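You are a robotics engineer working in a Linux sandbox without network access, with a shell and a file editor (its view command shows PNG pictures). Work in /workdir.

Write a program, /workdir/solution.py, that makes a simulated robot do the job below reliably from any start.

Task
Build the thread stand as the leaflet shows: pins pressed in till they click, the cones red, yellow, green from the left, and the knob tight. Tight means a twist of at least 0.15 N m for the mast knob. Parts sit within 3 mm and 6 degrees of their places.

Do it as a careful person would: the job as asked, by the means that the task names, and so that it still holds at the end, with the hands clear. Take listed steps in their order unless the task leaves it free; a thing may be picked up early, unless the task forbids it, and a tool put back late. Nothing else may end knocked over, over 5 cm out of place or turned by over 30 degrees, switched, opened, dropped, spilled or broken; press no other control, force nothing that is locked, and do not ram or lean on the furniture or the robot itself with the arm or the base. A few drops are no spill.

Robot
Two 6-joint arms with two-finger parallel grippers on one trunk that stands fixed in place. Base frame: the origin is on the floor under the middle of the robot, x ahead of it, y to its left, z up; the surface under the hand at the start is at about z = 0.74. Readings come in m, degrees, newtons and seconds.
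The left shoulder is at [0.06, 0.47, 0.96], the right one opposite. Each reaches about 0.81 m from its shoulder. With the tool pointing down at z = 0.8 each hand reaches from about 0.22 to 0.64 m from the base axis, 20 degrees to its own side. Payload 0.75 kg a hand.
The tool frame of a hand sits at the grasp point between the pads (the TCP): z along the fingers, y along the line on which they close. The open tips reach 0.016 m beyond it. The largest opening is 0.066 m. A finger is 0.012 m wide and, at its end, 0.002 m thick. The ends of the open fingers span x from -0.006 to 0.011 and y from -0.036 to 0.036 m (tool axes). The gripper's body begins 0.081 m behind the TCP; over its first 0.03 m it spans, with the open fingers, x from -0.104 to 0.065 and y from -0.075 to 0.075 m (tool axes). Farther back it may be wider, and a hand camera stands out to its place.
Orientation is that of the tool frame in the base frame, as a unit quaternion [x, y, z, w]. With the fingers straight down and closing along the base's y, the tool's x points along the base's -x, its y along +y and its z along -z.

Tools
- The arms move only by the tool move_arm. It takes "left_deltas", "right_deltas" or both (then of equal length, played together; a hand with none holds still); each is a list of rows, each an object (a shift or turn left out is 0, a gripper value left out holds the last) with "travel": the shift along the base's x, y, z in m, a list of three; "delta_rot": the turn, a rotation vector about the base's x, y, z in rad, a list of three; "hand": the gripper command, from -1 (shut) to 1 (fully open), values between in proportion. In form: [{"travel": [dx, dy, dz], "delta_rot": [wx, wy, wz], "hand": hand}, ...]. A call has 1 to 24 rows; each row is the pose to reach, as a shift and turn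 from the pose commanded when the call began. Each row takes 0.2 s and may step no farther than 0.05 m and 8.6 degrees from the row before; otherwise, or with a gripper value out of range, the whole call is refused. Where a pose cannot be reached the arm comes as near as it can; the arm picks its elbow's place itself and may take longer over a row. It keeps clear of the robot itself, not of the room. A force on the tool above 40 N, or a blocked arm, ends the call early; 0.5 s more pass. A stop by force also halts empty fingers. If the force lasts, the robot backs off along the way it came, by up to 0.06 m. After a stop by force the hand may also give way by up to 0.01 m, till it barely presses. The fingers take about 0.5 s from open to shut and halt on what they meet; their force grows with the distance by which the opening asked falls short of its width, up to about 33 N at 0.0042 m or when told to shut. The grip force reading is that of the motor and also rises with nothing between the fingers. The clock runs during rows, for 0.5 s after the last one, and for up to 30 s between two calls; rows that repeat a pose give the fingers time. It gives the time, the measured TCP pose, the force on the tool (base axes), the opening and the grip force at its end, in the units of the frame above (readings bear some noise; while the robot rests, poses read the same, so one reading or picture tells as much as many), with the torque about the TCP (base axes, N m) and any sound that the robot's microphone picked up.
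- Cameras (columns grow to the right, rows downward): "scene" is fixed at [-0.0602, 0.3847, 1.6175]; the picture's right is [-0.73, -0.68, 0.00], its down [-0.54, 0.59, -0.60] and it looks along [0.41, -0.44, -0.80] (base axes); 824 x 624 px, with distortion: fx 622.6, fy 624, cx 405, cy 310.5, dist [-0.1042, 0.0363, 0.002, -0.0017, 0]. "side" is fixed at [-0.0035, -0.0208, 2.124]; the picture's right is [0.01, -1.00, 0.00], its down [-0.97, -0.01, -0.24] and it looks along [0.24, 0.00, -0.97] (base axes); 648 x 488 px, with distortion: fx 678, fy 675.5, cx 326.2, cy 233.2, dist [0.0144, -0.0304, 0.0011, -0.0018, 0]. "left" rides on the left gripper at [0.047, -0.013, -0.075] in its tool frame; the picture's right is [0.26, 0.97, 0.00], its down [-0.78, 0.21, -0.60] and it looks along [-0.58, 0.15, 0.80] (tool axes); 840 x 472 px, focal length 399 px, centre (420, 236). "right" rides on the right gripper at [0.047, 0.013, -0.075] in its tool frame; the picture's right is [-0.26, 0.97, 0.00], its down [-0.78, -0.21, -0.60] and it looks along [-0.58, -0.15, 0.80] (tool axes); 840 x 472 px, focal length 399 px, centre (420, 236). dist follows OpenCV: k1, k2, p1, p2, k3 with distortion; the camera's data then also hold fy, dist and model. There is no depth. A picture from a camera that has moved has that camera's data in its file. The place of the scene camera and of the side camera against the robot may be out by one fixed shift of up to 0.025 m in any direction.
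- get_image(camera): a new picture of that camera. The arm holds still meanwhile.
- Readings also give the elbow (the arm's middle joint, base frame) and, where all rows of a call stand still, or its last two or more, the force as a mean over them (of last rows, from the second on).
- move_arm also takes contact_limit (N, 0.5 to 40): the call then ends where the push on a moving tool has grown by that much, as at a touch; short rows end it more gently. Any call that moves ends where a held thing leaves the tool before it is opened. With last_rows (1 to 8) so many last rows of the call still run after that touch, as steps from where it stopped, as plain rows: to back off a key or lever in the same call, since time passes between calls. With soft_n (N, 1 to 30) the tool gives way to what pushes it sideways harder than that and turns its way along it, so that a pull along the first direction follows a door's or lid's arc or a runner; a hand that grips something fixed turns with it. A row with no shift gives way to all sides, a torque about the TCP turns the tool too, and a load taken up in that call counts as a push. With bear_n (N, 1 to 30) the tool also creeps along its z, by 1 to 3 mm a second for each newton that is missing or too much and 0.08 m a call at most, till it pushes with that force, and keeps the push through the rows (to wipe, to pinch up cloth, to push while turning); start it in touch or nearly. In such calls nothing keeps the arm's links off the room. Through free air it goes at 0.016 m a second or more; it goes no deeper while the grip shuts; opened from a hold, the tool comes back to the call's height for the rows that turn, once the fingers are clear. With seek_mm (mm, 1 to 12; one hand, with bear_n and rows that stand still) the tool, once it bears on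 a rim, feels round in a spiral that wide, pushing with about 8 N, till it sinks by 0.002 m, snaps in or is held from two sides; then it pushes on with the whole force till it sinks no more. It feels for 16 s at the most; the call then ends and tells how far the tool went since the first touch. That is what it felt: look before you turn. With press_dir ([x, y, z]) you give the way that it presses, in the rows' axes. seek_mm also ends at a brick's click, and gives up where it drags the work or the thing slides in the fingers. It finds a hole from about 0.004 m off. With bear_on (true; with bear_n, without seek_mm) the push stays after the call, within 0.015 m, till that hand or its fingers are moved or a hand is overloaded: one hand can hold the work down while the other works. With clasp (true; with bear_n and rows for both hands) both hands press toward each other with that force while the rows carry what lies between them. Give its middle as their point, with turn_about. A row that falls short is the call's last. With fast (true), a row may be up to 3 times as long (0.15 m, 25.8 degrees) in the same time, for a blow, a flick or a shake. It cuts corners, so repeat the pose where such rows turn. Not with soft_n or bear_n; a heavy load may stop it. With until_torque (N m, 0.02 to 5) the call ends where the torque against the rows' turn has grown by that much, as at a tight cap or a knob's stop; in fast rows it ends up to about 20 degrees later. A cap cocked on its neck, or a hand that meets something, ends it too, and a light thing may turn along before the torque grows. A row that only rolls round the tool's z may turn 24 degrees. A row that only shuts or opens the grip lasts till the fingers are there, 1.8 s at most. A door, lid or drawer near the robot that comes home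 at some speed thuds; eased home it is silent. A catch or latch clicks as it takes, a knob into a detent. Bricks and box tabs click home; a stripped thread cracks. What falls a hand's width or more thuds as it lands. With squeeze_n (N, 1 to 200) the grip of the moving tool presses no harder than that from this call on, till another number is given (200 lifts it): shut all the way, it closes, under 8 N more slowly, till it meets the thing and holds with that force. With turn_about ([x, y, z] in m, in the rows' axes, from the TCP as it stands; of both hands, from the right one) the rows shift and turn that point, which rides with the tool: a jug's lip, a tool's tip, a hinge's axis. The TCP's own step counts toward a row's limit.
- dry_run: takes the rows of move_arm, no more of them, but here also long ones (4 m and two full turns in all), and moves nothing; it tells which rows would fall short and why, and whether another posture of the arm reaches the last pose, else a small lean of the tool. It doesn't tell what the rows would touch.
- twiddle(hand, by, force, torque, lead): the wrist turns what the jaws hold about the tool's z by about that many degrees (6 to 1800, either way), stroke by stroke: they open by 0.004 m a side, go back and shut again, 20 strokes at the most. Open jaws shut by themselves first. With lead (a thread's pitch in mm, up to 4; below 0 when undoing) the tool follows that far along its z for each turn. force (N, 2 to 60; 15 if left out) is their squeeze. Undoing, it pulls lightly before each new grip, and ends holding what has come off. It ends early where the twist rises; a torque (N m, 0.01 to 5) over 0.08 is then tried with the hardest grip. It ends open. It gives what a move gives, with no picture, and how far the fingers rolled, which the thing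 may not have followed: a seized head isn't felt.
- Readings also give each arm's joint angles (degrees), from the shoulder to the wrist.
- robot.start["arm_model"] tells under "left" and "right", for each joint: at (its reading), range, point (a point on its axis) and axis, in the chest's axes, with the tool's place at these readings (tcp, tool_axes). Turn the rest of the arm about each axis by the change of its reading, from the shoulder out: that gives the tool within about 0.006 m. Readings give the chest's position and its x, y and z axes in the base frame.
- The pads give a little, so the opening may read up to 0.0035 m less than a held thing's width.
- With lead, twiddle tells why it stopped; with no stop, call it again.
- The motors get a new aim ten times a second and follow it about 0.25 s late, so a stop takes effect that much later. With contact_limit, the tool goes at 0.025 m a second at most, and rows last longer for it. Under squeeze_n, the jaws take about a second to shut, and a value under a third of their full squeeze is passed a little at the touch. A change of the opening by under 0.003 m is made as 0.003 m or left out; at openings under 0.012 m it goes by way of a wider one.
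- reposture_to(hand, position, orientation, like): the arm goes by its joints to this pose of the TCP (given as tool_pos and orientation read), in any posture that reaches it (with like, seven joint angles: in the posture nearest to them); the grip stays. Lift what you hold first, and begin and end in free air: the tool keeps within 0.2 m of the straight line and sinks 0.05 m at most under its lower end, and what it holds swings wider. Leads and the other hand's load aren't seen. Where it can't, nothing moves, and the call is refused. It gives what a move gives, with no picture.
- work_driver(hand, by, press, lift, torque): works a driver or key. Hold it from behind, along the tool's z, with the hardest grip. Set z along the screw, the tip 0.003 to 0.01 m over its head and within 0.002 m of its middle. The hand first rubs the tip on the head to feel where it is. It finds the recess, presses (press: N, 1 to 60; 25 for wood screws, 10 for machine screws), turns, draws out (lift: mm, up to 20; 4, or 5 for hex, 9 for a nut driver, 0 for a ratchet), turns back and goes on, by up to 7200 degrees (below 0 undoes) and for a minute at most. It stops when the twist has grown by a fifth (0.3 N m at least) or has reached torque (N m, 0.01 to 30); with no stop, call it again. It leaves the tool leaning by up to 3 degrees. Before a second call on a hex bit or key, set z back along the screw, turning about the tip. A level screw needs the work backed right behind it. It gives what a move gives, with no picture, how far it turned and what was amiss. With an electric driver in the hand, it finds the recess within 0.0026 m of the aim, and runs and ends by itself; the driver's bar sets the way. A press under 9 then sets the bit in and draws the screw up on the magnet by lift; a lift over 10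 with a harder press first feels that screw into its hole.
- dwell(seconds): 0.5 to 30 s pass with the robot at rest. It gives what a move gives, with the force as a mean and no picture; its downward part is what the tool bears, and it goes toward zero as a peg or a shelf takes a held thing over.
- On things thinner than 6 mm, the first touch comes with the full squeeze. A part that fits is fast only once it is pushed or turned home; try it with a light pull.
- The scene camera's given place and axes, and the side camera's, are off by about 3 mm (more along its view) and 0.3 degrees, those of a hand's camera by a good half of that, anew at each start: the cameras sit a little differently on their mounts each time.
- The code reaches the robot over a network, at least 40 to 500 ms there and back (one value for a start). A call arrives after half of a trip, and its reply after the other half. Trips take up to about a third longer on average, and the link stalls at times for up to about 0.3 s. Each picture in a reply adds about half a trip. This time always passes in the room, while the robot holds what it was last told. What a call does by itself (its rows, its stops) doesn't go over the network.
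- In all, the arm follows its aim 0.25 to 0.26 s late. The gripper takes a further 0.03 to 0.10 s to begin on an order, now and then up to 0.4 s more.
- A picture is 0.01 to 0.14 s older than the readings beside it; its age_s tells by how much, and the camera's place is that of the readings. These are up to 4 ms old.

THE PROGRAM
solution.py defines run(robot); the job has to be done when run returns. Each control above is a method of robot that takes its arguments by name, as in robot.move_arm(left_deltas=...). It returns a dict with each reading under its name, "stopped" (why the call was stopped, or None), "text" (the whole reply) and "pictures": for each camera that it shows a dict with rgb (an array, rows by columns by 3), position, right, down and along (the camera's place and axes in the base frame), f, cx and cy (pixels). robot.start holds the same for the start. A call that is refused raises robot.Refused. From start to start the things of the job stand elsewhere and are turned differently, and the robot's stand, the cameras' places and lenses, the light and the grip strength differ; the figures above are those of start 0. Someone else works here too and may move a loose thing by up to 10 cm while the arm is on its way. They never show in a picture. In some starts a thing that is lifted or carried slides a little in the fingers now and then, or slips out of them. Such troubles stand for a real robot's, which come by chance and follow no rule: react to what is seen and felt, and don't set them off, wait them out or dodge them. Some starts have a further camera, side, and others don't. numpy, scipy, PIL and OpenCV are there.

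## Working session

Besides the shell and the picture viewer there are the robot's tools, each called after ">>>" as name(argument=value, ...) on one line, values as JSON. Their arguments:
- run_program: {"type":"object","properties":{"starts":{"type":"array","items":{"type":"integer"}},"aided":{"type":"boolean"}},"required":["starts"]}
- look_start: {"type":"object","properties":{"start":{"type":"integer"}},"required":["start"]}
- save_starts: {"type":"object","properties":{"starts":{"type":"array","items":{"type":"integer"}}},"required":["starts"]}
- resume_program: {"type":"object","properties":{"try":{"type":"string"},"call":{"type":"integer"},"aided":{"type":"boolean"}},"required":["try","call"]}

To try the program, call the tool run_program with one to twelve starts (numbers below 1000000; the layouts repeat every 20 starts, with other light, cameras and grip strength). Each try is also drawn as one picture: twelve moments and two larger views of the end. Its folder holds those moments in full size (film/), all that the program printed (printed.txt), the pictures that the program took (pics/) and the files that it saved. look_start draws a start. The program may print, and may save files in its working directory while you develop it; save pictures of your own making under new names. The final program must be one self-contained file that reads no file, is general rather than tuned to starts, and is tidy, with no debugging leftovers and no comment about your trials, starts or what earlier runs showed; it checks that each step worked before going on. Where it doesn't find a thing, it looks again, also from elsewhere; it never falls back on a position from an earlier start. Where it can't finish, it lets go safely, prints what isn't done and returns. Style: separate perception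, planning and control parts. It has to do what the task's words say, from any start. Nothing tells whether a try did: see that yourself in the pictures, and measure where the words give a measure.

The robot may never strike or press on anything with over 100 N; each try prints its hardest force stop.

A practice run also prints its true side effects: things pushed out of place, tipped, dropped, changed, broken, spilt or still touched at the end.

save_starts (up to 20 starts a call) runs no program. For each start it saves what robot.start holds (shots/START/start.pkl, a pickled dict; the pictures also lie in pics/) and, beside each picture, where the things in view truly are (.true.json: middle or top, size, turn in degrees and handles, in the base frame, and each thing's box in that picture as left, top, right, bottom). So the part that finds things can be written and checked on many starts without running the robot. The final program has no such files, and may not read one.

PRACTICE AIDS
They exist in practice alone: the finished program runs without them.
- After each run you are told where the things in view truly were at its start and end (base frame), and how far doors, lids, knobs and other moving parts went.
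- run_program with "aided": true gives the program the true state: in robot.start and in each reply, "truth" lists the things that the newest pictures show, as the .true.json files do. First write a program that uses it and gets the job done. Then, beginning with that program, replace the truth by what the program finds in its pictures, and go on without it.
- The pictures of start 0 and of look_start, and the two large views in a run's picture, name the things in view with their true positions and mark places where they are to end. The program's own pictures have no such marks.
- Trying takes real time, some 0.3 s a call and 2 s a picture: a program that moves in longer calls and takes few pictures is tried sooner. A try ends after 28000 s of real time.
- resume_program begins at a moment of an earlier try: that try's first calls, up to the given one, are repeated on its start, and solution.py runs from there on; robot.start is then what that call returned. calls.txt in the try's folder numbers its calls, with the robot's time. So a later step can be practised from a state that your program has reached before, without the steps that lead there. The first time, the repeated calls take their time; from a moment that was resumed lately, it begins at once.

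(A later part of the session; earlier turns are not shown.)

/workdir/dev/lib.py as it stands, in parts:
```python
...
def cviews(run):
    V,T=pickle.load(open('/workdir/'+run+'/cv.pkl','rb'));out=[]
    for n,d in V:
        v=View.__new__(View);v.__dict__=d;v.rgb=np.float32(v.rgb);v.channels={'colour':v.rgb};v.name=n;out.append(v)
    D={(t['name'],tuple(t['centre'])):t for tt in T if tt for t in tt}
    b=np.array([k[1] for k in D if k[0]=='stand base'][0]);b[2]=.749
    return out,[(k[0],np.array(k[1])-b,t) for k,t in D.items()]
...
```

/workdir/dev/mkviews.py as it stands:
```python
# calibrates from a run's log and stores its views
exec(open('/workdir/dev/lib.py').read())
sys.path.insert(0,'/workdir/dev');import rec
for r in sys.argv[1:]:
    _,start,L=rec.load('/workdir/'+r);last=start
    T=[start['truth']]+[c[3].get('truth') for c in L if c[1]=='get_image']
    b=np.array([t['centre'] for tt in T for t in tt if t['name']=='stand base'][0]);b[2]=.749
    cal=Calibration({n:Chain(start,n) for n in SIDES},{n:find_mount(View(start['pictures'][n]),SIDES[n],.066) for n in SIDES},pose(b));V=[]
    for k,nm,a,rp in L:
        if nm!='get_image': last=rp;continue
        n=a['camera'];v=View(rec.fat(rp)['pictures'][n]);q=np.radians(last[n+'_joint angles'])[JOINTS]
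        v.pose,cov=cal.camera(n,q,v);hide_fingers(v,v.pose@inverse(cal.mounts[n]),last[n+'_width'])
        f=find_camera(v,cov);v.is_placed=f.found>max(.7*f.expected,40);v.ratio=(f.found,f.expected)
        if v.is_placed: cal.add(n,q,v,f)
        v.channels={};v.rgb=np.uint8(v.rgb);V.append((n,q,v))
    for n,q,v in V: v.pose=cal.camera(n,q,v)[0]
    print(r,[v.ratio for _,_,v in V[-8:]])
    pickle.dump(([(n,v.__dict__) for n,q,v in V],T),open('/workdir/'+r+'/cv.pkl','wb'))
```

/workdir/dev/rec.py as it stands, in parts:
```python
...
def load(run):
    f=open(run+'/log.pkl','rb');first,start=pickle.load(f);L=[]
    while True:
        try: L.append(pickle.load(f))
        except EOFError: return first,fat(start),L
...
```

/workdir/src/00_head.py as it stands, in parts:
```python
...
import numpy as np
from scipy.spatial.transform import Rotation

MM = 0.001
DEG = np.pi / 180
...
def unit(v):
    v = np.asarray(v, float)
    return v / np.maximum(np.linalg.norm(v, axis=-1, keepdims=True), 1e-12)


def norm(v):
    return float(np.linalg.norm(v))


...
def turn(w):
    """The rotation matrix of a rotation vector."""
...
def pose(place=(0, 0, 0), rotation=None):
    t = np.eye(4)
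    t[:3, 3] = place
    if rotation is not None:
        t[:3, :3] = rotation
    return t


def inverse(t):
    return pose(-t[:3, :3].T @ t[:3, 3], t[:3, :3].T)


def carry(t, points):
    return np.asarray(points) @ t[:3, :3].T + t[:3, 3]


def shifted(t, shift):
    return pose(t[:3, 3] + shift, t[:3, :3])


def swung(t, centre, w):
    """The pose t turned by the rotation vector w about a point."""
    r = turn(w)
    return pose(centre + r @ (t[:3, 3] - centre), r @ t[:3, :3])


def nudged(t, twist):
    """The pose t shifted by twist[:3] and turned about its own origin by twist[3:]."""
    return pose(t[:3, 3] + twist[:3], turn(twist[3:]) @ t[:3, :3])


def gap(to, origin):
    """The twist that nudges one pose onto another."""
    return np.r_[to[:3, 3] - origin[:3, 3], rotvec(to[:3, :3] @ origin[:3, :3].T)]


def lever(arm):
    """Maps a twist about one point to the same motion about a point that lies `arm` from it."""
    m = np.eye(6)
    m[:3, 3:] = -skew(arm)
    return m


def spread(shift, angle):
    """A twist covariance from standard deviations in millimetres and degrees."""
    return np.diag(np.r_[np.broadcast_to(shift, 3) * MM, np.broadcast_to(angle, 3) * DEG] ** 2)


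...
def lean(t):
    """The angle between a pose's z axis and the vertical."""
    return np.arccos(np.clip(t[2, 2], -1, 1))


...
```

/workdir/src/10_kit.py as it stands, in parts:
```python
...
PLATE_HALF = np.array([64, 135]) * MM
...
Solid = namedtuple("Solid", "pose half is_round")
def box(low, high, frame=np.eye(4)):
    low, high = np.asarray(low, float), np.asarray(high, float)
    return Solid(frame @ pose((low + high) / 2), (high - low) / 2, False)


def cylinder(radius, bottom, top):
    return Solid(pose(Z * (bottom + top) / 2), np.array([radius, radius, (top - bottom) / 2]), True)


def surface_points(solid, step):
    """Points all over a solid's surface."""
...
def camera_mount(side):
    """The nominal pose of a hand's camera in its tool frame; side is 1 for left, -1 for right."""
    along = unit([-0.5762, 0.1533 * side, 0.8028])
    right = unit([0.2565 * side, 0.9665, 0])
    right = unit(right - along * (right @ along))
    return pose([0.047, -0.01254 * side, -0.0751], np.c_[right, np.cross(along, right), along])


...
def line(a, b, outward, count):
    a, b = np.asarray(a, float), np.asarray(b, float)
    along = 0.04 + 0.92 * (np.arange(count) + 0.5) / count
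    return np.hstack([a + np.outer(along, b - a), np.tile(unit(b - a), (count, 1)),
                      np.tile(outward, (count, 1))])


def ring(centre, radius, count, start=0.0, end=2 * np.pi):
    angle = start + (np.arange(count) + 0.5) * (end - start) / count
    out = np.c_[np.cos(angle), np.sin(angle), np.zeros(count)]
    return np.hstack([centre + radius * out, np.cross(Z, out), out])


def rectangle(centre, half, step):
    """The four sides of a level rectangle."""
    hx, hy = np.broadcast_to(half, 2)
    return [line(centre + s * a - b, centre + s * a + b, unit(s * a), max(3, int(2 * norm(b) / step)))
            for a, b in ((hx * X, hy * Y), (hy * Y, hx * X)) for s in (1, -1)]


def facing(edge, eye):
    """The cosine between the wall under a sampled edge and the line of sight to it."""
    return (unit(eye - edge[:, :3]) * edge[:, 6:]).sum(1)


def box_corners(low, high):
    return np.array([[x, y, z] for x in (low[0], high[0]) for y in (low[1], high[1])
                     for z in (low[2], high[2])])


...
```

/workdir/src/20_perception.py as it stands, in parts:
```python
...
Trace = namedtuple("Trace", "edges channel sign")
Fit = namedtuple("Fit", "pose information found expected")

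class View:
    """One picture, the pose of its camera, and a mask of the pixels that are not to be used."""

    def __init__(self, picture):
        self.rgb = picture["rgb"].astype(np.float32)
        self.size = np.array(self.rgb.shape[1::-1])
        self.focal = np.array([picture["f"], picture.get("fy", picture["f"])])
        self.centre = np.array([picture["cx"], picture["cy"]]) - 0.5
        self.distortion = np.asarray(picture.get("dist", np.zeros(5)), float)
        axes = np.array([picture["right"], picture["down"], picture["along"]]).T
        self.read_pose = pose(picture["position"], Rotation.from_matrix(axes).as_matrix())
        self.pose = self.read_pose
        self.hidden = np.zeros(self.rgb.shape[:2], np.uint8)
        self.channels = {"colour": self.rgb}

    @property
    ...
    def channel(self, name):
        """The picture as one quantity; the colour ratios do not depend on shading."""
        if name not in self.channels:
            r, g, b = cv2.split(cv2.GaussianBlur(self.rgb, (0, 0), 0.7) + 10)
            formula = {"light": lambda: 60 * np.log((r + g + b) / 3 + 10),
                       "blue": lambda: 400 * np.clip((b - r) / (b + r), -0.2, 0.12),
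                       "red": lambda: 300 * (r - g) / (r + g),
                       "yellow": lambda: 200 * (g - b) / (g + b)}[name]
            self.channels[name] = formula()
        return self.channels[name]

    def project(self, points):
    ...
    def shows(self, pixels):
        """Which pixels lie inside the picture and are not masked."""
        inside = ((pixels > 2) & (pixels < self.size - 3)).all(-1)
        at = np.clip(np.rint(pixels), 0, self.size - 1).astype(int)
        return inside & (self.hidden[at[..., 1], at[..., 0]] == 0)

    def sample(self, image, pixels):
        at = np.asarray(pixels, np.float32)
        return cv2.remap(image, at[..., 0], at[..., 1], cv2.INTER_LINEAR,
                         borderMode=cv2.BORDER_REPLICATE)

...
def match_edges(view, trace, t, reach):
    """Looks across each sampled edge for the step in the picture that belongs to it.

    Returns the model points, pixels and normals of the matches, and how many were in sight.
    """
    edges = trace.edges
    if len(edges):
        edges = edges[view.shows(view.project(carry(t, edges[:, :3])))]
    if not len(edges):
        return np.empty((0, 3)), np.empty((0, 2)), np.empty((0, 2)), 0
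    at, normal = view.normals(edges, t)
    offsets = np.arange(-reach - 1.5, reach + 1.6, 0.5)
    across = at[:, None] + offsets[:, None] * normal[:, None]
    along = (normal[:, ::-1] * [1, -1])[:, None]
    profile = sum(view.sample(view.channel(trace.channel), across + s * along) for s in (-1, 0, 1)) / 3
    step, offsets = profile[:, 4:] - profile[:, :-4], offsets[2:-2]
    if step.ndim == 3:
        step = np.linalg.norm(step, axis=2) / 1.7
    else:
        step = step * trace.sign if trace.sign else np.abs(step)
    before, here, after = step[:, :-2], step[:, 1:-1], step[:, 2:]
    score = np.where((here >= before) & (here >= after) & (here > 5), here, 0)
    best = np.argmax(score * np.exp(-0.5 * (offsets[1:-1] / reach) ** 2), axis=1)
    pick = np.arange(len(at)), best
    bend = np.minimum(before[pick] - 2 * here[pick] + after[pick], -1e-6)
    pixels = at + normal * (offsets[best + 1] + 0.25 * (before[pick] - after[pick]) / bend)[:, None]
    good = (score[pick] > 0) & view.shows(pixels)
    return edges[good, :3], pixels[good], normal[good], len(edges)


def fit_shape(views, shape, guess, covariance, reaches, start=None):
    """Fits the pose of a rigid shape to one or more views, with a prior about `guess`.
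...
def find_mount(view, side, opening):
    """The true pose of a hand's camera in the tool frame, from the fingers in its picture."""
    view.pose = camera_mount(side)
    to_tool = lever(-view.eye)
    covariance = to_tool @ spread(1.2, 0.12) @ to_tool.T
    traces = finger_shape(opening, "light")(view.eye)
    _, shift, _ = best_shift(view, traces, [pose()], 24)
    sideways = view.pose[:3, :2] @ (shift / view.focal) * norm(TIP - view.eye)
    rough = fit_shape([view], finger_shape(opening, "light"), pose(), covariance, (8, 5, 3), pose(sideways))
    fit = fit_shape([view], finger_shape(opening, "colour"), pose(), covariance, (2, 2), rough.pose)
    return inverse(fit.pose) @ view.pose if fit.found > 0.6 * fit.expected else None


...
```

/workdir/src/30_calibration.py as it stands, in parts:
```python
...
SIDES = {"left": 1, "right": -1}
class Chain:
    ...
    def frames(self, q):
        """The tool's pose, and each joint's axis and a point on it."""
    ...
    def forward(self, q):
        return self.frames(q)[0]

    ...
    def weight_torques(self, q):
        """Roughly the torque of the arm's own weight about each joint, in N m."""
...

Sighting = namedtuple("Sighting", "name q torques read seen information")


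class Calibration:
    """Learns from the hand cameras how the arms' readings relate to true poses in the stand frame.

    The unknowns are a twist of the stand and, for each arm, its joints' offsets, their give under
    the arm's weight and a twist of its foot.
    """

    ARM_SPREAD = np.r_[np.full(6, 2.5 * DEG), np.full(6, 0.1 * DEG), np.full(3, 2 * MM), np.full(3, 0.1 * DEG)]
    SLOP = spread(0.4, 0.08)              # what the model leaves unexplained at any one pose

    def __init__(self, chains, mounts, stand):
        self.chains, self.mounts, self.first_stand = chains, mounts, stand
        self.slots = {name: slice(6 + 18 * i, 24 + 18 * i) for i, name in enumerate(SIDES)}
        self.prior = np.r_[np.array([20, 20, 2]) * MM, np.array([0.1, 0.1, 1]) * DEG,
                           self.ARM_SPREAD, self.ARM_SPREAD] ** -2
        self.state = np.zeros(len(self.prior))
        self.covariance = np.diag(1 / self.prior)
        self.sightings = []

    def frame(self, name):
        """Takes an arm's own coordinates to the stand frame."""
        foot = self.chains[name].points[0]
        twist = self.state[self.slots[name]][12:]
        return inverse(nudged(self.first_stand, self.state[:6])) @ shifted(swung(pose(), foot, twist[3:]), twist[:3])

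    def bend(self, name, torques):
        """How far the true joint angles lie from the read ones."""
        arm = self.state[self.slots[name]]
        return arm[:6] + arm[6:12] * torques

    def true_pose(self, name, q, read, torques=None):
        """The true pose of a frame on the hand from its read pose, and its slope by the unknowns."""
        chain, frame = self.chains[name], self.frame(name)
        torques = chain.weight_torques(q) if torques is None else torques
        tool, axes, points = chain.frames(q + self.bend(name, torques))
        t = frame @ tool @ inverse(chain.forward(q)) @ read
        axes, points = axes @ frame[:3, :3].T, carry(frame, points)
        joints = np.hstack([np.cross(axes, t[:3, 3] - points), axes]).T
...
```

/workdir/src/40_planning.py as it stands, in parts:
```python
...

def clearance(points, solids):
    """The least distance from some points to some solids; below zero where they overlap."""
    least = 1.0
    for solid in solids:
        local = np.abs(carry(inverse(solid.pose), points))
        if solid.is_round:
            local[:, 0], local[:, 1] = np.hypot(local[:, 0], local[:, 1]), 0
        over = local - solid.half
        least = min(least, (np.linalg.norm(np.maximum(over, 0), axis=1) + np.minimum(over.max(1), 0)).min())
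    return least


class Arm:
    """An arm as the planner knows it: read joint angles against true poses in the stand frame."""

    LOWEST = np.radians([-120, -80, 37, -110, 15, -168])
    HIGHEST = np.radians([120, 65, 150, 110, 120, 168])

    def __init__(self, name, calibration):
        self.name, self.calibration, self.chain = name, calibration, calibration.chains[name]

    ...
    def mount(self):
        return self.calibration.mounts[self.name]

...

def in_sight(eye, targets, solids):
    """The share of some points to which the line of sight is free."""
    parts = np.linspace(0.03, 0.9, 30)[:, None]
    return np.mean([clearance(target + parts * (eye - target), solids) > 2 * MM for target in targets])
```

```bash
cd /workdir; python3 - <<'E'
s=open('/workdir/src/10_kit.py').read()
a=s.index('def box_corners(low, high):')
s=s[:a]+'''def prism_edges(foot, top, eye, step):
    """The edges in sight of a convex body between two level polygons, given counter-clockwise."""
    walls = unit(np.cross(np.roll(foot, -1, 0) - foot, top - foot))
    edges = [np.empty((0, 9))]
    for i, wall in enumerate(walls):
        after = (i + 1) % len(foot)
        for a, b, other in ((top[i], top[after], Z), (foot[i], foot[after], -Z), (foot[i], top[i], walls[i - 1])):
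            sights = np.array([wall, other]) @ unit(eye - (a + b) / 2)
            if sights.prod() < 0 or (sights.min() > 0.12 and wall @ other < 0.5):
                edges.append(line(a, b, unit(wall + other), max(2, int(norm(b - a) / step))))
    return np.vstack(edges)


def polygon(width, corners, height):
    """The corners of a regular polygon of a width across its flats, with a flat toward x."""
    return ring(height * Z, width / 2 / np.cos(np.pi / corners), corners)[:, :3]


def box_edges(solid, eye, step):
    foot, top = (carry(solid.pose, solid.half * [[1, 1, z], [-1, 1, z], [-1, -1, z], [1, -1, z]]) for z in (-1, 1))
    return prism_edges(foot, top, eye, step)


def flanks(bottom, top, eye, count):
    """The two straight outlines of a frustum, whose ends are given as (radius, height)."""
    (r0, z0), (r1, z1) = np.array([bottom, top]) * MM
    at_eye = r0 + (r1 - r0) * (eye[2] - z0) / (z1 - z0)
    half = np.arccos(np.clip(at_eye / max(norm(eye[:2]), 1e-6), -1, 1))
    ways = [turn(Z * (np.arctan2(eye[1], eye[0]) + sign * half)) @ X for sign in (1, -1)]
    edges = np.vstack([line(r0 * way + z0 * Z, r1 * way + z1 * Z, way, count) for way in ways])
    return edges if 0.1 < half < np.pi - 0.1 else edges[:0]


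def rim(radius, height, face, eye, count):
    """What is in sight of the rim of a round end that faces up (1) or down (-1)."""
    edge = ring(height * MM * Z, radius * MM, count)
    return edge if face * unit(eye - height * MM * Z)[2] > 0.15 else edge[facing(edge, eye) > 0.1]


def mouth(edge, eye):
    """The edge of a hole in a part's top, if the top is in sight."""
    return edge if unit(eye - edge[0, :3])[2] > 0.3 else edge[:0]


# ---- the parts: each has its origin in the middle of its foot, and z up as it is fitted -----------

PIN_LENGTH, PEG_LENGTH = 87 * MM, 11 * MM
HOLDER_HEIGHT, CONE_HEIGHT, KNOB_HEIGHT, GUIDE_HEIGHT = 30 * MM, 105 * MM, 16 * MM, 8.6 * MM
MAST_SHOULDER, MAST_STUB, MAST_LENGTH = 184.5 * MM, 192.5 * MM, 206 * MM
EYES = [np.array([-63, y, 0]) * MM for y in (85, 0, -85)]
GUIDE_BAR = box([-12 * MM, -100 * MM, 0], [12 * MM, 100 * MM, GUIDE_HEIGHT])
GUIDE_ARMS = [box(eye + [8 * MM, -3 * MM, 0], [-12 * MM, eye[1] + 3 * MM, GUIDE_HEIGHT]) for eye in EYES]
GUIDE_RINGS = [Solid(pose(eye + GUIDE_HEIGHT / 2 * Z), np.array([8 * MM, 8 * MM, GUIDE_HEIGHT / 2]), True)
               for eye in EYES]
MAST_BOXES = [box([-7 * MM, -7 * MM, 0], [7 * MM, 7 * MM, MAST_SHOULDER]),
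              box([-4.7 * MM, -4.7 * MM, MAST_SHOULDER], [4.7 * MM, 4.7 * MM, MAST_STUB])]


def pin_edges(eye):
    return [rim(3.8, 87, 1, eye, 16), flanks((6, 79), (3.8, 87), eye, 3), flanks((6, 12), (6, 79), eye, 16),
            rim(6, 11, -1, eye, 10), flanks((4, 1), (4, 9), eye, 3), rim(3.6, 0, -1, eye, 10)]


def holder_edges(eye):
    bore = polygon(12.4 * MM, 8, HOLDER_HEIGHT)
    bore = np.vstack([line(a, b, unit((a + b) * [1, 1, 0]), 2) for a, b in zip(bore, np.roll(bore, 1, 0))])
    return [prism_edges(polygon(36.3 * MM, 8, 0), polygon(29.7 * MM, 8, HOLDER_HEIGHT), eye, 3.5 * MM), mouth(bore, eye)]


def cone_edges(eye):
    return [flanks((27.5, 12), (19.3, 92), eye, 20), rim(13, 105, 1, eye, 20),
            mouth(ring(CONE_HEIGHT * Z, 9.8 * MM, 20), eye)]


def mast_edges(eye):
    return [box_edges(MAST_BOXES[0], eye, 4.5 * MM), box_edges(MAST_BOXES[1], eye, 4 * MM),
            flanks((2.4, 194), (2.4, 205), eye, 3)]


def guide_edges(eye):
    top = GUIDE_HEIGHT * Z
    edges = [box_edges(GUIDE_BAR, eye, 6 * MM), mouth(np.vstack(rectangle(top, 5.05 * MM, 2.5 * MM)), eye)]
    for arm, centre in zip(GUIDE_ARMS, EYES):
        lengthwise = box_edges(arm, eye, 7 * MM)
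        edges += [lengthwise[np.abs(lengthwise[:, 3]) > 0.9],
                  ring(centre + top, 8 * MM, 10, 0.6, 2 * np.pi - 0.6), mouth(ring(centre + top, 3.5 * MM, 8), eye)]
    return edges


def knob_edges(eye):
    return [rim(14.4, 16, 1, eye, 36), flanks((14.8, 0), (14.8, 16), eye, 4), rim(14.4, 0, -1, eye, 24),
            mouth(ring(KNOB_HEIGHT * Z, 2.9 * MM, 8), eye)]


# `repeat` is the turn about z after which a part looks the same (0 if it is round). `resting` is
# its pose at the start, but for its place and heading, and `face` the height of the face by
# whose colour it is first spotted.
Kind = namedtuple("Kind", "name colour solids edges repeat resting face")

PIN = Kind("pin", "grey", [cylinder(4 * MM, 0, PIN_LENGTH), cylinder(6 * MM, PEG_LENGTH, 83 * MM)],
           pin_edges, 0, pose(3 * MM * Z), 90 * MM)
HOLDER = Kind("holder", "white", [cylinder(19 * MM, 0, 15 * MM), cylinder(16.5 * MM, 0, HOLDER_HEIGHT)],
              holder_edges, np.pi / 4, pose(), HOLDER_HEIGHT)
CONES = [Kind(f"{colour} cone", colour,
              [cylinder(r * MM, 0, z * MM) for r, z in ((27.5, 32), (24.5, 60), (22, 80), (20, 96), (13, 105))],
              cone_edges, 0, pose(), 75 * MM) for colour in ("red", "yellow", "green")]
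MAST = Kind("mast", "grey", MAST_BOXES + [cylinder(2.5 * MM, MAST_STUB, MAST_LENGTH)],
            mast_edges, np.pi / 2, pose([-MAST_LENGTH / 2, 0, 17 * MM], turn(Y * np.pi / 2)), 24 * MM)
GUIDE = Kind("thread guide", "orange", [GUIDE_BAR] + GUIDE_ARMS + GUIDE_RINGS,
             guide_edges, 2 * np.pi, pose(10 * MM * Z), 10 * MM + GUIDE_HEIGHT)
KNOB = Kind("knob", "dark", [cylinder(15 * MM, 0, KNOB_HEIGHT)], knob_edges, 0, pose(), KNOB_HEIGHT)


def placed(solids, t):
    return [solid._replace(pose=t @ solid.pose) for solid in solids]


def distances(points, solids):
    """The distance from each point to the nearest solid; below zero inside it."""
    least = np.ones(len(points))
    for solid in solids:
        local = np.abs(carry(inverse(solid.pose), points))
        if solid.is_round:
            local[:, 0], local[:, 1] = np.hypot(local[:, 0], local[:, 1]), 0
        over = local - solid.half
        least = np.minimum(least, np.linalg.norm(np.maximum(over, 0), axis=1) + np.minimum(over.max(1), 0))
    return least


def blocked(eye, points, solids, swell=0.0):
    """Which points lie behind or inside a solid, as seen from a place."""
    hit = np.zeros(len(points), bool)
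    for solid in solids:
        local, half = inverse(solid.pose), solid.half + swell
        start = carry(local, eye)
        run = carry(local, points) - start + 1e-12
        bounds = np.sort([(-half - start) / run, (half - start) / run], axis=0)
        if solid.is_round:
            flat = (run[:, :2] ** 2).sum(1)
            nearest = -(run[:, :2] @ start[:2]) / flat
            chord = np.sqrt(np.maximum(nearest ** 2 - (start[:2] @ start[:2] - half[0] ** 2) / flat, 0))
            bounds[:, :, :2] = np.array([nearest - chord, nearest + chord])[..., None]
        hit |= np.maximum(bounds[0].max(1), 0) < np.minimum(bounds[1].min(1), 1)
    return hit
'''
open('/workdir/src/10_kit.py','w').write(s)
s=open('/workdir/src/40_planning.py').read()
a=s.index('def clearance');b=s.index('class Arm')
s=s[:a]+'''def clearance(points, solids):
    return distances(points, solids).min()


'''+s[b:]
s=s[:s.index('\n\ndef in_sight')]
open('/workdir/src/40_planning.py','w').write(s)
s=open('/workdir/src/20_perception.py').read()
s=s.replace('''"""One picture, the pose of its camera, and a mask of the pixels that are not to be used."""''','''"""One picture and the pose of its camera, with a mask and solids that hide parts of the scene."""''')
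s=s.replace('''        self.channels = {"colour": self.rgb}
''','''        self.screens = []
        self.channels = {"colour": self.rgb}
''')
s=s.replace('''            formula = {"light": lambda: 60 * np.log((r + g + b) / 3 + 10),
                       "blue": lambda: 400 * np.clip((b - r) / (b + r), -0.2, 0.12),
                       "red": lambda: 300 * (r - g) / (r + g),
                       "yellow": lambda: 200 * (g - b) / (g + b)}[name]
            self.channels[name] = formula()
        return self.channels[name]
''','''            self.channels["light"] = 60 * np.log((r + g + b) / 3 + 10)
            self.channels["blue"] = 400 * np.clip((b - r) / (b + r), -0.2, 0.12)
        return self.channels[name]

    def likeness(self, colour):
        """How much each pixel is of a colour, from 0 to 1, judged against the board's wood."""
        r, g, b = cv2.split(np.log(cv2.GaussianBlur(self.rgb, (0, 0), 0.8) + 8))
        tones = np.dstack([r - g, b - g, (r + g + b) / 3])
        board = surface_points(box([-0.15, -0.39, 0], [0.16, 0.39, 0]), 10 * MM)
        board = board[(np.abs(board[:, :2]) > PLATE_HALF).any(1)]
        pixels = np.rint(self.project(board[self.sees(board)])).astype(int)
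        if len(pixels) < 20:
            return np.zeros(r.shape, np.float32)
        tones -= np.median(tones[pixels[:, 1], pixels[:, 0]], axis=0)
        return np.prod([np.clip((tones[..., tone] - no) / (yes - no), 0, 1) for tone, no, yes in COLOURS[colour]], 0)
''')
s=s.replace('''    def sample(self, image, pixels):''','''    def sees(self, points):
        """Which points are in the picture and in plain sight."""
        ahead = (points - self.eye) @ self.pose[:3, 2] > 10 * MM
        return ahead & self.shows(self.project(points)) & ~blocked(self.eye, points, self.screens)

    def sample(self, image, pixels):''')
s=s.replace('''    edges = trace.edges
    if len(edges):
        edges = edges[view.shows(view.project(carry(t, edges[:, :3])))]
''','''    edges = trace.edges[view.sees(carry(t, trace.edges[:, :3]))]
''')
s=s.replace('''

class View:''','''
# Each colour is a list of soft limits (tone, value that rules it out, value that allows it). The
# tones are the logarithms of red over green, blue over green and brightness, less those of wood.
RED, BLUE, BRIGHT = range(3)
GREY = [(BLUE, 0.07, 0.17), (RED, -0.24, -0.17), (RED, 0.06, -0.01)]
COLOURS = {"grey": GREY,
           "white": GREY + [(BRIGHT, -0.1, 0.12)],
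           "dark": [(BLUE, 0.0, 0.1), (RED, -0.28, -0.2), (RED, 0.15, 0.05), (BRIGHT, -0.3, -0.55)],
           "red": [(RED, 0.6, 0.85)],
           "green": [(RED, -0.35, -0.55), (BLUE, 0.05, -0.1)],
           "yellow": [(BLUE, -0.55, -0.8), (RED, 0.3, 0.2)],
           "orange": [(RED, 0.12, 0.22), (RED, 0.85, 0.7), (BLUE, -0.12, -0.28)]}


class View:''',1)
s+='''

# ---- the parts ------------------------------------------------------------------------------------

def part_shape(kind):
    def shape(eye):
        edges = np.vstack(kind.edges(eye))
        hidden = blocked(eye, edges[:, :3], kind.solids, -2.6 * MM if kind.solids[0].is_round else -0.4 * MM)
        return [Trace(edges[~hidden], "colour", 0)]
    return shape


def fit_part(views, kind, guess, covariance, reaches=(9, 6, 4, 2.5, 2)):
    """Fits a part's pose near a guess; the turn of a round part about its axis is left alone."""
    if not kind.repeat:
        free = np.eye(6)
        free[3:, 3:] -= 0.999 * np.outer(guess[:3, 2], guess[:3, 2])
        covariance = free @ covariance @ free
    return fit_shape(views, part_shape(kind), guess, covariance, reaches)


def spot(views, kind, resting, face, count):
    """The likeliest poses of a part that rests on the board, by the colour of its upper face."""
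    cell = 2 * MM
    x, y = np.meshgrid(np.arange(-0.23, 0.25, cell), np.arange(-0.47, 0.47, cell))
    ground = np.stack([x, y, np.full_like(x, face)], -1)
    total, weight = np.zeros(x.shape, np.float32), np.full(x.shape, 0.2, np.float32)
    for view in views:
        pixels = view.project(ground)
        seen = view.shows(pixels) * np.minimum(0.3 / np.linalg.norm(ground - view.eye, axis=2), 1.2) ** 3
        total += view.sample(view.likeness(kind.colour), pixels) * seen
        weight += seen
    solids = placed(kind.solids, resting)
    steps = int(max(norm(s.pose[:2, 3]) + norm(s.half[:2 if s.is_round and lean(s.pose) < 0.1 else 3])
                    for s in solids) / cell) + 8
    around = np.stack(np.meshgrid(*[np.arange(-steps, steps + 1) * cell] * 2, [face - MM]), -1)[:, :, 0]
    oblong = kind is GUIDE or 0.1 < lean(resting) < 3
    yaws = np.radians(np.arange(0, 360 if oblong else 1, 4))
    scores = []
    for yaw in yaws:
        level = [s for s in solids if distances(s.pose[None, :3, 3] * [1, 1, 0] + (face - MM) * Z, [s])[0] < 0]
        beyond = distances(around.reshape(-1, 3) @ turn(Z * yaw), level).reshape(around.shape[:2])
        inside, border = beyond < 0, (beyond > 4 * MM) & (beyond < 14 * MM)
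        scores.append(cv2.filter2D(total / weight, -1, np.float32(inside / inside.sum() - border / border.sum()),
                                   borderType=cv2.BORDER_CONSTANT))
    best, turns = np.max(scores, 0), yaws[np.argmax(scores, 0)]
    found = []
    while len(found) < count and best.max() > 0.15:
        at = np.unravel_index(best.argmax(), best.shape)
        found.append((pose([x[at], y[at], 0], turn(Z * turns[at])), best[at]))
        best[np.hypot(x - x[at], y - y[at]) < 14 * MM] = 0
    return found
'''
open('/workdir/src/20_perception.py','w').write(s)
E
sed -i 's/v.channels={.colour.:v.rgb};v.name=n/v.channels={"colour":v.rgb};v.screens=[];v.name=n/' dev/lib.py
cat > dev/t2.py <<'E'
exec(open('/workdir/dev/lib.py').read())
import time
NM={'pin':'spool pin','holder':'cone holder','mast':'square mast','thread guide':'thread guide','knob':'mast knob'}
for r in ['007_start0','008_start1','008_start10','008_start11','008_start7'][:int(sys.argv[1])]:
    V,T=cviews('runs/'+r);print(r)
    for kind,c in ((CONES[0],2),(CONES[1],2),(CONES[2],2),(GUIDE,2),(MAST,2),(HOLDER,4),(PIN,5),(KNOB,2)):
        U=V[-8:-4] if kind in CONES or kind is KNOB else V[-4:];t0=time.time();o=''
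        for g,sc in spot(U,kind,kind.resting,kind.face,c):
            if kind is MAST: G=[g,g@pose(rotation=turn(Z*np.pi))]
            elif kind is HOLDER: G=[g@pose(rotation=turn(Z*a*DEG)) for a in(0,15,30)]
            else: G=[g]
            f=max([fit_part(U,kind,x@kind.resting,spread([5,5,.3],[.2,.2,6])) for x in G],key=lambda f:f.found)
            ctr=carry(f.pose,{'mast':[0,0,.103],'thread guide':[-.0295,0,0]}.get(kind.name,[0,0,0]))
            e=min([(ctr-t[1])[:2] for t in T if t[0]==NM.get(kind.name,'serger cone')],key=norm)
            o+=' | %.2f %d/%d %s'%(sc,f.found,f.expected,np.round(e*1000,1) if norm(e)<.01 else 'X')
        print('  ',kind.name[:6],o,'%.1fs'%(time.time()-t0))
E
python3 dev/t2.py 5
```

```text
007_start0
   red co  | 0.35 218/316 [0.6 0.5] | 0.25 78/320 X 0.3s
   yellow  | 0.56 66/240 X | 0.48 120/240 [-3.3 -1.4] 0.3s
   green   | 0.36 156/220 [0.4 0.8] | 0.32 53/240 X 0.3s
   thread  | 0.82 680/736 [0.5 0.1] | 0.57 419/750 X 2.3s
   mast  | 0.80 392/494 X | 0.79 397/470 [-0.2 -0.4] 1.2s
   holder  | 0.69 241/279 [ 0.  -0.2] | 0.67 209/243 [-0.3  0.2] | 0.60 102/115 [-0.3  0. ] | 0.36 87/238 X 0.7s
   pin  | 0.89 76/80 [-0.  -0.7] | 0.77 113/146 [-0.4  0.3] | 0.74 9/102 X | 0.74 12/60 X | 0.73 14/66 X 0.4s
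   knob  | 0.79 151/178 [-0.6  0.2] | 0.42 7/85 X 0.2s
008_start1
   red co  | 0.35 217/316 [ 0.5 -0.2] | 0.31 60/272 X 0.2s
   yellow  | 0.46 73/184 X | 0.33 61/256 X 0.2s
   green   | 0.42 104/129 [1.2 0.1] | 0.20 47/163 X 0.2s
   thread  | 0.86 716/799 [ 0.1 -0.4] | 0.59 455/819 X 2.0s
   mast  | 0.83 385/470 [ 0.6 -1. ] | 0.83 371/481 X 1.1s
   holder  | 0.72 253/284 [-0.5 -0.4] | 0.70 190/217 [-0.4 -0.3] | 0.62 107/122 [-0.2 -0.3] | 0.55 54/157 X 1.0s
   pin  | 0.90 51/54 [-0.2 -0.1] | 0.79 149/192 [-0.7 -0.1] | 0.73 15/94 X | 0.72 7/134 X | 0.71 122/151 [-0.5 -0.1] 0.4s
   knob  | 0.82 130/162 [-0.4  0.3] | 0.49 12/60 X 0.3s
008_start10
   red co  | 0.40 172/283 [ 0.1 -0.7] | 0.37 40/282 X 0.2s
   yellow  | 0.57 93/230 [-6.1 -3.1] | 0.45 170/213 [ 0.2 -0.3] 0.2s
   green   | 0.45 89/124 [0.9 0.9] | 0.27 27/140 X 0.2s
   thread  | 0.85 672/752 [ 0.3 -0.3] | 0.59 365/762 X 2.8s
   mast  | 0.81 394/477 [-0.3 -1. ] | 0.81 399/506 X 1.4s
   holder  | 0.75 250/284 [-0.2 -0.2] | 0.66 245/281 [-0.4 -0.3] | 0.64 105/125 [-0.   0.2] | 0.39 74/235 X 1.0s
   pin  | 0.89 49/64 [-0.1 -0.4] | 0.82 135/192 [ 0.  -0.3] | 0.81 122/158 [-0.5 -0.7] | 0.72 22/75 X | 0.70 9/133 X 0.4s
   knob  | 0.80 145/174 [-0.4  0.4] | 0.45 0/61 X 0.2s
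008_start11
   red co  | 0.36 211/320 [-0.6 -0.8] | 0.27 68/320 X 0.2s
   yellow  | 0.56 97/241 [-4.1 -3.7] | 0.46 122/225 [0.3 0.4] 0.2s
   green   | 0.45 91/152 [0.9 0.2] | 0.27 45/178 X 0.2s
   thread  | 0.86 679/781 [ 0.6 -0.6] | 0.59 381/795 X 2.9s
   mast  | 0.82 342/453 [-0.  -1.4] | 0.82 349/475 X 1.4s
   holder  | 0.72 189/219 [-0.  -0.7] | 0.68 181/224 [-0.3 -0.4] | 0.65 110/135 [-0.5 -0.8] | 0.46 34/129 X 1.0s
   pin  | 0.89 60/71 [ 0.2 -0.4] | 0.81 131/192 [-0.2 -0.5] | 0.72 125/168 [-0.3 -0.7] | 0.71 19/102 X | 0.70 3/59 X 0.4s
   knob  | 0.79 100/130 [-0.4  0.2] | 0.47 23/71 X 0.2s
008_start7
   red co  | 0.37 211/320 [-0.1 -0.8] | 0.32 82/320 X 0.2s
   yellow  | 0.60 107/280 X | 0.43 129/270 [-2.5 -0.1] 0.3s
   green   | 0.39 119/206 [-1.7  2.1] | 0.32 38/220 X 0.2s
   thread  | 0.85 622/801 [ 0.1 -0.5] | 0.59 338/810 X 2.9s
   mast  | 0.80 362/486 X | 0.80 382/473 [ 0.9 -0.6] 1.4s
   holder  | 0.72 230/286 [-0.4 -0.5] | 0.70 181/219 [-0.3 -0.1] | 0.64 66/82 [ 0.6 -0.7] | 0.51 21/128 X 1.0s
   pin  | 0.88 50/72 [-0.2 -0.3] | 0.75 120/192 [-0.5  0. ] | 0.73 2/114 X | 0.70 5/68 X | 0.69 8/128 X 0.4s
   knob  | 0.83 152/193 [-0.1  0.2] | 0.51 21/60 X 0.2s
```

```bash
cd /workdir; cat > dev/t3.py <<'E'
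exec(open('/workdir/dev/lib.py').read())
NM={'pin':'spool pin','holder':'cone holder','mast':'square mast','thread guide':'thread guide','knob':'mast knob'}
S={}
for r in ['007_start0','008_start1','008_start10','008_start11','008_start7']:
    V,T=cviews('runs/'+r)
    for kind in (CONES[0],HOLDER,PIN,KNOB):
      for n,p,t in T:
        if n!=NM.get(kind.name,'serger cone'): continue
        U=[v for v in V if norm(v.eye-p)<.36]
        f=max([fit_part(U,kind,pose(p*[1,1,0],turn(Z*a*DEG))@kind.resting,spread([.5,.5,.2],[.2,.2,6]),(4,2.5,2)) for a in((0,15,30) if kind is HOLDER else(0,))],key=lambda f:f.found)
        for v in U:
            eye=carry(inverse(f.pose),v.eye)
            for i,e in enumerate(kind.edges(eye)):
                e=e[~blocked(eye,e[:,:3],kind.solids,-2.6*MM)]
                if not len(e): continue
                P,px,nn,c=match_edges(v,Trace(e,'colour',0),f.pose,3)
                if not len(P): continue
                W=carry(f.pose,P);m=((px-v.project(W))*nn).sum(1)*((W-v.eye)@v.pose[:3,2])/399/MM
                far=(unit(P*[1,1,0])@unit(eye*[1,1,0]))
                for z,x,fa in zip(P[:,2],m,far): S.setdefault((kind.name,i,int(z*1000//15*15),'far' if fa<-.6 else 'near' if fa>.6 else 'side'),[]).append(x)
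for k in sorted(S):
    if len(S[k])>25: print(k,len(S[k]),np.percentile(S[k],[25,50,75]))
E
python3 dev/t3.py
```

```text
('holder', 0, 0, 'near') 524 [-0.33 -0.02  0.28]
('holder', 0, 0, 'side') 859 [-0.21  0.33  0.82]
('holder', 0, 15, 'side') 403 [-0.67 -0.01  0.5 ]
('holder', 0, 30, 'far') 342 [-0.02  0.23  0.47]
('holder', 0, 30, 'near') 362 [-0.59 -0.32 -0.04]
('holder', 0, 30, 'side') 382 [-0.33  0.    0.34]
('holder', 1, 30, 'far') 227 [-0.17  0.02  0.18]
('holder', 1, 30, 'near') 229 [-0.8  -0.53 -0.32]
('holder', 1, 30, 'side') 330 [-0.53 -0.26  0.02]
('knob', 0, 15, 'far') 138 [-0.25  0.08  0.37]
('knob', 0, 15, 'near') 154 [-0.28  0.28  1.35]
('knob', 0, 15, 'side') 207 [-0.16  0.22  0.56]
('knob', 1, 0, 'side') 112 [-0.59 -0.26  0.03]
('knob', 2, 0, 'near') 93 [-1.83 -1.45 -0.78]
('knob', 3, 15, 'far') 35 [0.18 0.32 0.45]
('knob', 3, 15, 'near') 35 [-0.53 -0.28 -0.14]
('knob', 3, 15, 'side') 42 [-0.11  0.05  0.22]
('pin', 0, 75, 'far') 155 [-0.01  0.18  0.51]
('pin', 0, 75, 'near') 154 [-0.98 -0.58 -0.06]
('pin', 0, 75, 'side') 214 [-0.4  -0.16  0.08]
('pin', 1, 75, 'side') 105 [-0.14  0.35  0.62]
('pin', 2, 15, 'side') 328 [-0.36 -0.1   0.11]
('pin', 2, 30, 'side') 311 [-0.34 -0.09  0.03]
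('pin', 2, 45, 'side') 293 [-0.36 -0.1  -0.  ]
('pin', 2, 60, 'side') 288 [-0.29 -0.11  0.02]
('pin', 3, 0, 'near') 97 [-0.84 -0.58 -0.29]
('pin', 3, 0, 'side') 33 [-0.69 -0.32 -0.01]
('pin', 4, 0, 'side') 232 [0.13 1.1  1.74]
('pin', 5, 0, 'near') 76 [-1.51 -0.63  0.21]
('red cone', 0, 15, 'side') 458 [-0.12  0.24  1.19]
('red cone', 0, 30, 'side') 438 [0.01 0.31 1.16]
('red cone', 0, 45, 'side') 424 [0.12 0.42 1.22]
('red cone', 0, 60, 'side') 408 [0.21 0.56 1.18]
('red cone', 0, 75, 'side') 390 [0.34 0.68 1.18]
('red cone', 1, 105, 'far') 259 [-0.6  -0.31 -0.01]
('red cone', 1, 105, 'near') 292 [-0.59 -0.34 -0.07]
('red cone', 1, 105, 'side') 378 [-0.72 -0.25  0.19]
('red cone', 2, 105, 'far') 260 [-0.29 -0.05  0.17]
('red cone', 2, 105, 'near') 280 [-0.48 -0.2   0.1 ]
('red cone', 2, 105, 'side') 372 [-0.55 -0.21  0.27]
```

```bash
cd /workdir; cat > dev/t3.py <<'E'
exec(open('/workdir/dev/lib.py').read())
for r in ['007_start0','008_start1','008_start10','008_start11','008_start7']:
    V,T=cviews('runs/'+r);o=''
    for n,p,t in sorted(T,key=lambda t:(t[0],t[1][0])):
        U=[v for v in V if norm(v.eye-p)<.36]
        if n=='serger cone':
            M=[];f=fit_part(U,CONES[0],pose(p*[1,1,0]),spread([.5,.5,.2],[.2,.2,6]),(4,2.5,2))
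            for v in U:
                P,px,nn,c=match_edges(v,Trace(CONES[0].edges(carry(inverse(f.pose),v.eye))[0],'colour',0),f.pose,4)
                if len(P): W=carry(f.pose,P);M+=list(zip(P[:,2],((px-v.project(W))*nn).sum(1)*((W-v.eye)@v.pose[:3,2])/399/MM))
            M=np.array(M);o+=' cone %.1f %.1f %s'%(np.median(M[M[:,0]<.04,1]),np.median(M[M[:,0]>.065,1]),t['size'][0])
        k={'cone holder':HOLDER,'spool pin':PIN,'mast knob':KNOB}.get(n)
        if k:
            f=max([fit_part(U,k,pose(p*[1,1,0],turn(Z*a*DEG))@k.resting,spread([1,1,2],[.2,.2,6]),(4,2.5,2)) for a in((0,15,30) if k is HOLDER else(0,))],key=lambda f:f.found);o+=' %s %.1f'%(k.name[0],f.pose[2,3]/MM)
    print(o)
E
python3 dev/t3.py; python3 - <<'E'
import json,glob,collections
C=collections.Counter()
for f in glob.glob('/workdir/shots/*/pics/*.true.json'):
    j=json.load(open(f))
    for t in (j if isinstance(j,list) else j['things']): C[(t['name'],tuple(t['size']),tuple(t.get('foot_top_z',())))]+=1
for k in sorted(C): print(k,C[k])
E
```

```text
 h 1.0 h 1.1 h 0.8 k 1.1 cone 0.7 1.1 0.056 cone 0.5 0.6 0.056 cone 0.6 1.2 0.056 p 3.9 p 3.8 p 4.3
 h 1.2 h 1.3 h 0.9 k 0.7 cone -0.0 0.3 0.056 cone 0.3 0.5 0.056 cone 0.1 0.1 0.056 p 3.9 p 4.2 p 4.0
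 h 1.6 h 1.0 h 1.9 k 0.8 cone 0.1 0.9 0.056 cone 0.5 0.4 0.056 cone 0.5 0.9 0.056 p 3.4 p 4.6 p 4.7
 h 3.0 h 1.4 h 1.7 k 1.0 cone 0.1 0.3 0.056 cone 0.7 1.0 0.056 cone 0.8 1.3 0.056 p 2.1 p 4.3 p 4.9
 h 2.1 h 0.7 h 1.4 k 0.7 cone 0.5 0.9 0.056 cone 0.5 1.1 0.056 cone 0.3 1.0 0.056 p 3.6 p 4.8 p 4.3
('cone holder', (0.039, 0.039, 0.03), (0.749, 0.779)) 480
('cone stand board', (0.8, 0.33, 0.023), (0.74, 0.763)) 160
('mast knob', (0.03, 0.03, 0.016), (0.749, 0.765)) 160
('serger cone', (0.056, 0.056, 0.105), (0.749, 0.854)) 480
('spool pin', (0.012, 0.012, 0.087), (0.752, 0.839)) 480
('square mast', (0.014, 0.014, 0.206), (0.759, 0.773)) 160
('stand base', (0.27, 0.128, 0.046), (0.749, 0.795)) 160
('thread guide', (0.2, 0.082, 0.009), (0.759, 0.768)) 160
('thread stand leaflet', (0.42, 0.145, 0.287), (0.74, 1.027)) 160
```

```bash
cd /workdir; python3 - <<'E'
s=open('/workdir/src/30_calibration.py').read()
a=s.index('Sighting = ')
s=s[:a]+'''Sighting = namedtuple("Sighting", "name q torques read seen information")


class Calibration:
    """Learns from the hand cameras how the arms' readings relate to true poses in the stand frame.

    The unknowns are a twist of the stand and, for each arm, its joints' offsets, their give under
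    the arm's weight, a twist of its foot and one of its camera's mount.
    """

    ARM_SPREAD = np.r_[np.full(6, 2.5 * DEG), np.full(6, 0.1 * DEG), np.full(3, 2 * MM), np.full(3, 0.1 * DEG)]
    SLOP = spread(0.3, 0.06)              # what the model leaves unexplained at any one pose

    def __init__(self, chains, mounts, stand):
        self.chains, self.first_mounts, self.first_stand = chains, mounts, stand
        self.slots = {name: slice(6 + 24 * i, 30 + 24 * i) for i, name in enumerate(SIDES)}
        self.prior = block_diag(np.linalg.inv(spread([20, 20, 2], [0.1, 0.1, 2])),
                                *[block_diag(np.diag(self.ARM_SPREAD ** -2), mounts[name].information)
                                  for name in SIDES])
        self.state = np.zeros(len(self.prior))
        self.covariance = np.linalg.inv(self.prior)
        self.sightings = []

    def frame(self, name):
        """Takes an arm's own coordinates to the stand frame."""
        foot = self.chains[name].points[0]
        twist = self.state[self.slots[name]][12:18]
        return inverse(nudged(self.first_stand, self.state[:6])) @ shifted(swung(pose(), foot, twist[3:]), twist[:3])

    def mount(self, name):
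        """The pose of a hand's camera in its tool frame."""
        return nudged(self.first_mounts[name].pose, self.state[self.slots[name]][18:])

    def bend(self, name, torques):
        """How far the true joint angles lie from the read ones."""
        arm = self.state[self.slots[name]]
        return arm[:6] + arm[6:12] * torques

    def predict(self, name, q, read, torques):
        """The true pose of a hand's camera from the tool's read pose, and its slope by the unknowns."""
        chain, frame = self.chains[name], self.frame(name)
        tool, axes, points = chain.frames(q + self.bend(name, torques))
        tool = frame @ tool @ inverse(chain.forward(q)) @ read
        camera = tool @ self.mount(name)
        axes, points = axes @ frame[:3, :3].T, carry(frame, points)
        joints = np.hstack([np.cross(axes, camera[:3, 3] - points), axes]).T
        slope = np.zeros((6, len(self.state)))
        slope[:, :6] = -lever(camera[:3, 3])
        slope[:, self.slots[name]] = np.hstack([joints, joints * torques, lever(camera[:3, 3] - points[0]),
                                                np.kron(np.eye(2), tool[:3, :3])])
        return camera, slope

    def camera(self, name, q, view=None):
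        """The expected pose of a hand's camera, at a posture or for a picture, and its covariance."""
        chain = self.chains[name]
        read = chain.forward(q) if view is None else view.read_pose @ inverse(camera_mount(SIDES[name]))
        camera, slope = self.predict(name, q, read, chain.weight_torques(q))
        return camera, slope @ self.covariance @ slope.T + self.SLOP

    def add(self, name, q, view, fit):
        """Takes in a measured camera pose and solves anew for all the unknowns."""
        information = np.linalg.inv(np.linalg.inv(fit.information + 1e-3 * np.eye(6)) + self.SLOP)
        self.sightings.append(Sighting(name, q, self.chains[name].weight_torques(q),
                                       view.read_pose @ inverse(camera_mount(SIDES[name])), fit.pose, information))
        for _ in range(3 if len(self.sightings) < 16 else 1):
            normal, pull = self.prior, -self.prior @ self.state
            for s in self.sightings:
                camera, slope = self.predict(s.name, s.q, s.read, s.torques)
                miss = gap(s.seen, camera)
                trust = 1 if s is self.sightings[-1] else 1 / (1 + miss @ s.information @ miss / 40)
                normal = normal + trust * slope.T @ s.information @ slope
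                pull = pull + trust * slope.T @ s.information @ miss
            self.covariance = np.linalg.inv(normal)
            self.state = self.state + self.covariance @ pull
'''
open('/workdir/src/30_calibration.py','w').write(s)
s=open('/workdir/src/00_head.py').read()
s=s.replace('from scipy.spatial','from scipy.linalg import block_diag\nfrom scipy.spatial')
open('/workdir/src/00_head.py','w').write(s)
s=open('/workdir/src/20_perception.py').read()
s=s.replace("covariance = to_tool @ spread(1.2, 0.12) @ to_tool.T","covariance = to_tool @ spread(1.2, 0.17) @ to_tool.T")
s=s.replace('''    return inverse(fit.pose) @ view.pose if fit.found > 0.6 * fit.expected else None
''','''    if fit.found < 0.6 * fit.expected:
        return Fit(view.pose, np.linalg.inv(spread(1.2, 0.17)), 0, fit.expected)
    return fit._replace(pose=inverse(fit.pose) @ view.pose,
                        information=to_tool.T @ (fit.information / 4 + np.linalg.inv(covariance)) @ to_tool)
''')
open('/workdir/src/20_perception.py','w').write(s)
s=open('/workdir/src/40_planning.py').read()
s=s.replace("self.calibration.mounts[self.name]","self.calibration.mount(self.name)")
open('/workdir/src/40_planning.py','w').write(s)
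s=open('/workdir/dev/mkviews.py').read()
s=s.replace("cal.mounts[n]","cal.mount(n)").replace("    print(r,[v.ratio for _,_,v in V[-8:]])","""    print(r,'stand',cal.state[:3]/MM,*[(n[0],gap(cal.mount(n),camera_mount(SIDES[n]))/np.r_[[MM]*3,[DEG]*3]) for n in SIDES])
    E=np.array([gap(x.seen,cal.predict(x.name,x.q,x.read,x.torques)[0]) for x in cal.sightings]);print('   chi',np.round([e@x.information@e for e,x in zip(E,cal.sightings)]).astype(int))""")
open('/workdir/dev/mkviews.py','w').write(s)
E
python3 dev/mkviews.py runs/007_start0 runs/008_start{1,2,10,11,7}; python3 dev/t3.py
```

```text
runs/007_start0 stand [ 4.31  3.75 -0.45] ('l', array([-0.64,  0.93,  2.27, -0.05, -0.09,  0.07])) ('r', array([-0.09, -1.66, -2.72,  0.12,  0.05,  0.16]))
   chi [ 4  7  3  5  1  4  1 15  9  2  8  7  1  4  2  4]
runs/008_start1 stand [-3.49 -2.17 -0.86] ('l', array([-3.11, -0.88,  2.7 ,  0.08, -0.11,  0.06])) ('r', array([ 0.69, -0.31, -1.73, -0.04, -0.12,  0.04]))
   chi [1 2 6 2 3 7 3 9 4 4 5 5 3 1 4 2]
runs/008_start2 stand [-5.34  3.57 -0.59] ('l', array([-1.16,  0.95, -1.58,  0.07, -0.08,  0.08])) ('r', array([ 0.3 , -0.33,  0.04, -0.08, -0.1 , -0.06]))
   chi [ 3  2 15  2  2  1  3  2  2  5  3  4  1  2  3  5]
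runs/008_start10 stand [-0.08 -0.56 -0.99] ('l', array([ 1.13, -0.57, -2.39,  0.02, -0.12, -0.1 ])) ('r', array([ 0.3 , -0.44, -2.52, -0.08, -0.02, -0.07]))
   chi [4 3 6 4 7 2 4 4 4 1 2 4 3 1 4 2 3]
runs/008_start11 stand [-1.84 -2.07 -0.94] ('l', array([ 0.84, -0.88, -0.47,  0.14,  0.08,  0.08])) ('r', array([-0.94,  0.37,  0.59, -0.05,  0.26, -0.02]))
   chi [ 1  2 10  2 12  2  4  1  1  2  1  1  4  2  4  2]
runs/008_start7 stand [ 4.66 -0.79 -1.87] ('l', array([-0.63,  1.07,  1.2 , -0.07,  0.05, -0.09])) ('r', array([ 0.85, -0.81,  0.49, -0.16, -0.27,  0.13]))
   chi [ 2  3  3  4  3  9  4 12  2  3  5  4  1  1  1  2  3]
 h 0.9 h 1.1 h 0.9 k 1.3 cone 0.8 1.2 0.056 cone 0.4 0.8 0.056 cone 0.6 1.2 0.056 p 4.0 p 3.8 p 3.8
 h 1.2 h 1.0 h 1.0 k 0.8 cone -0.0 0.4 0.056 cone 0.2 0.5 0.056 cone 0.1 0.1 0.056 p 3.9 p 4.1 p 4.0
 h 1.1 h 1.0 h 1.4 k 1.0 cone 0.9 1.1 0.056 cone 0.7 0.4 0.056 cone 0.4 0.9 0.056 p 3.5 p 4.1 p 4.2
 h 1.0 h 0.8 h 0.7 k 0.6 cone 0.1 0.5 0.056 cone 0.4 0.9 0.056 cone 0.4 0.9 0.056 p 3.6 p 3.7 p 4.1
 h 2.3 h 1.0 h 1.4 k 0.6 cone 0.5 0.9 0.056 cone 0.3 1.0 0.056 cone 0.3 1.1 0.056 p 3.7 p 4.4 p 4.3
```

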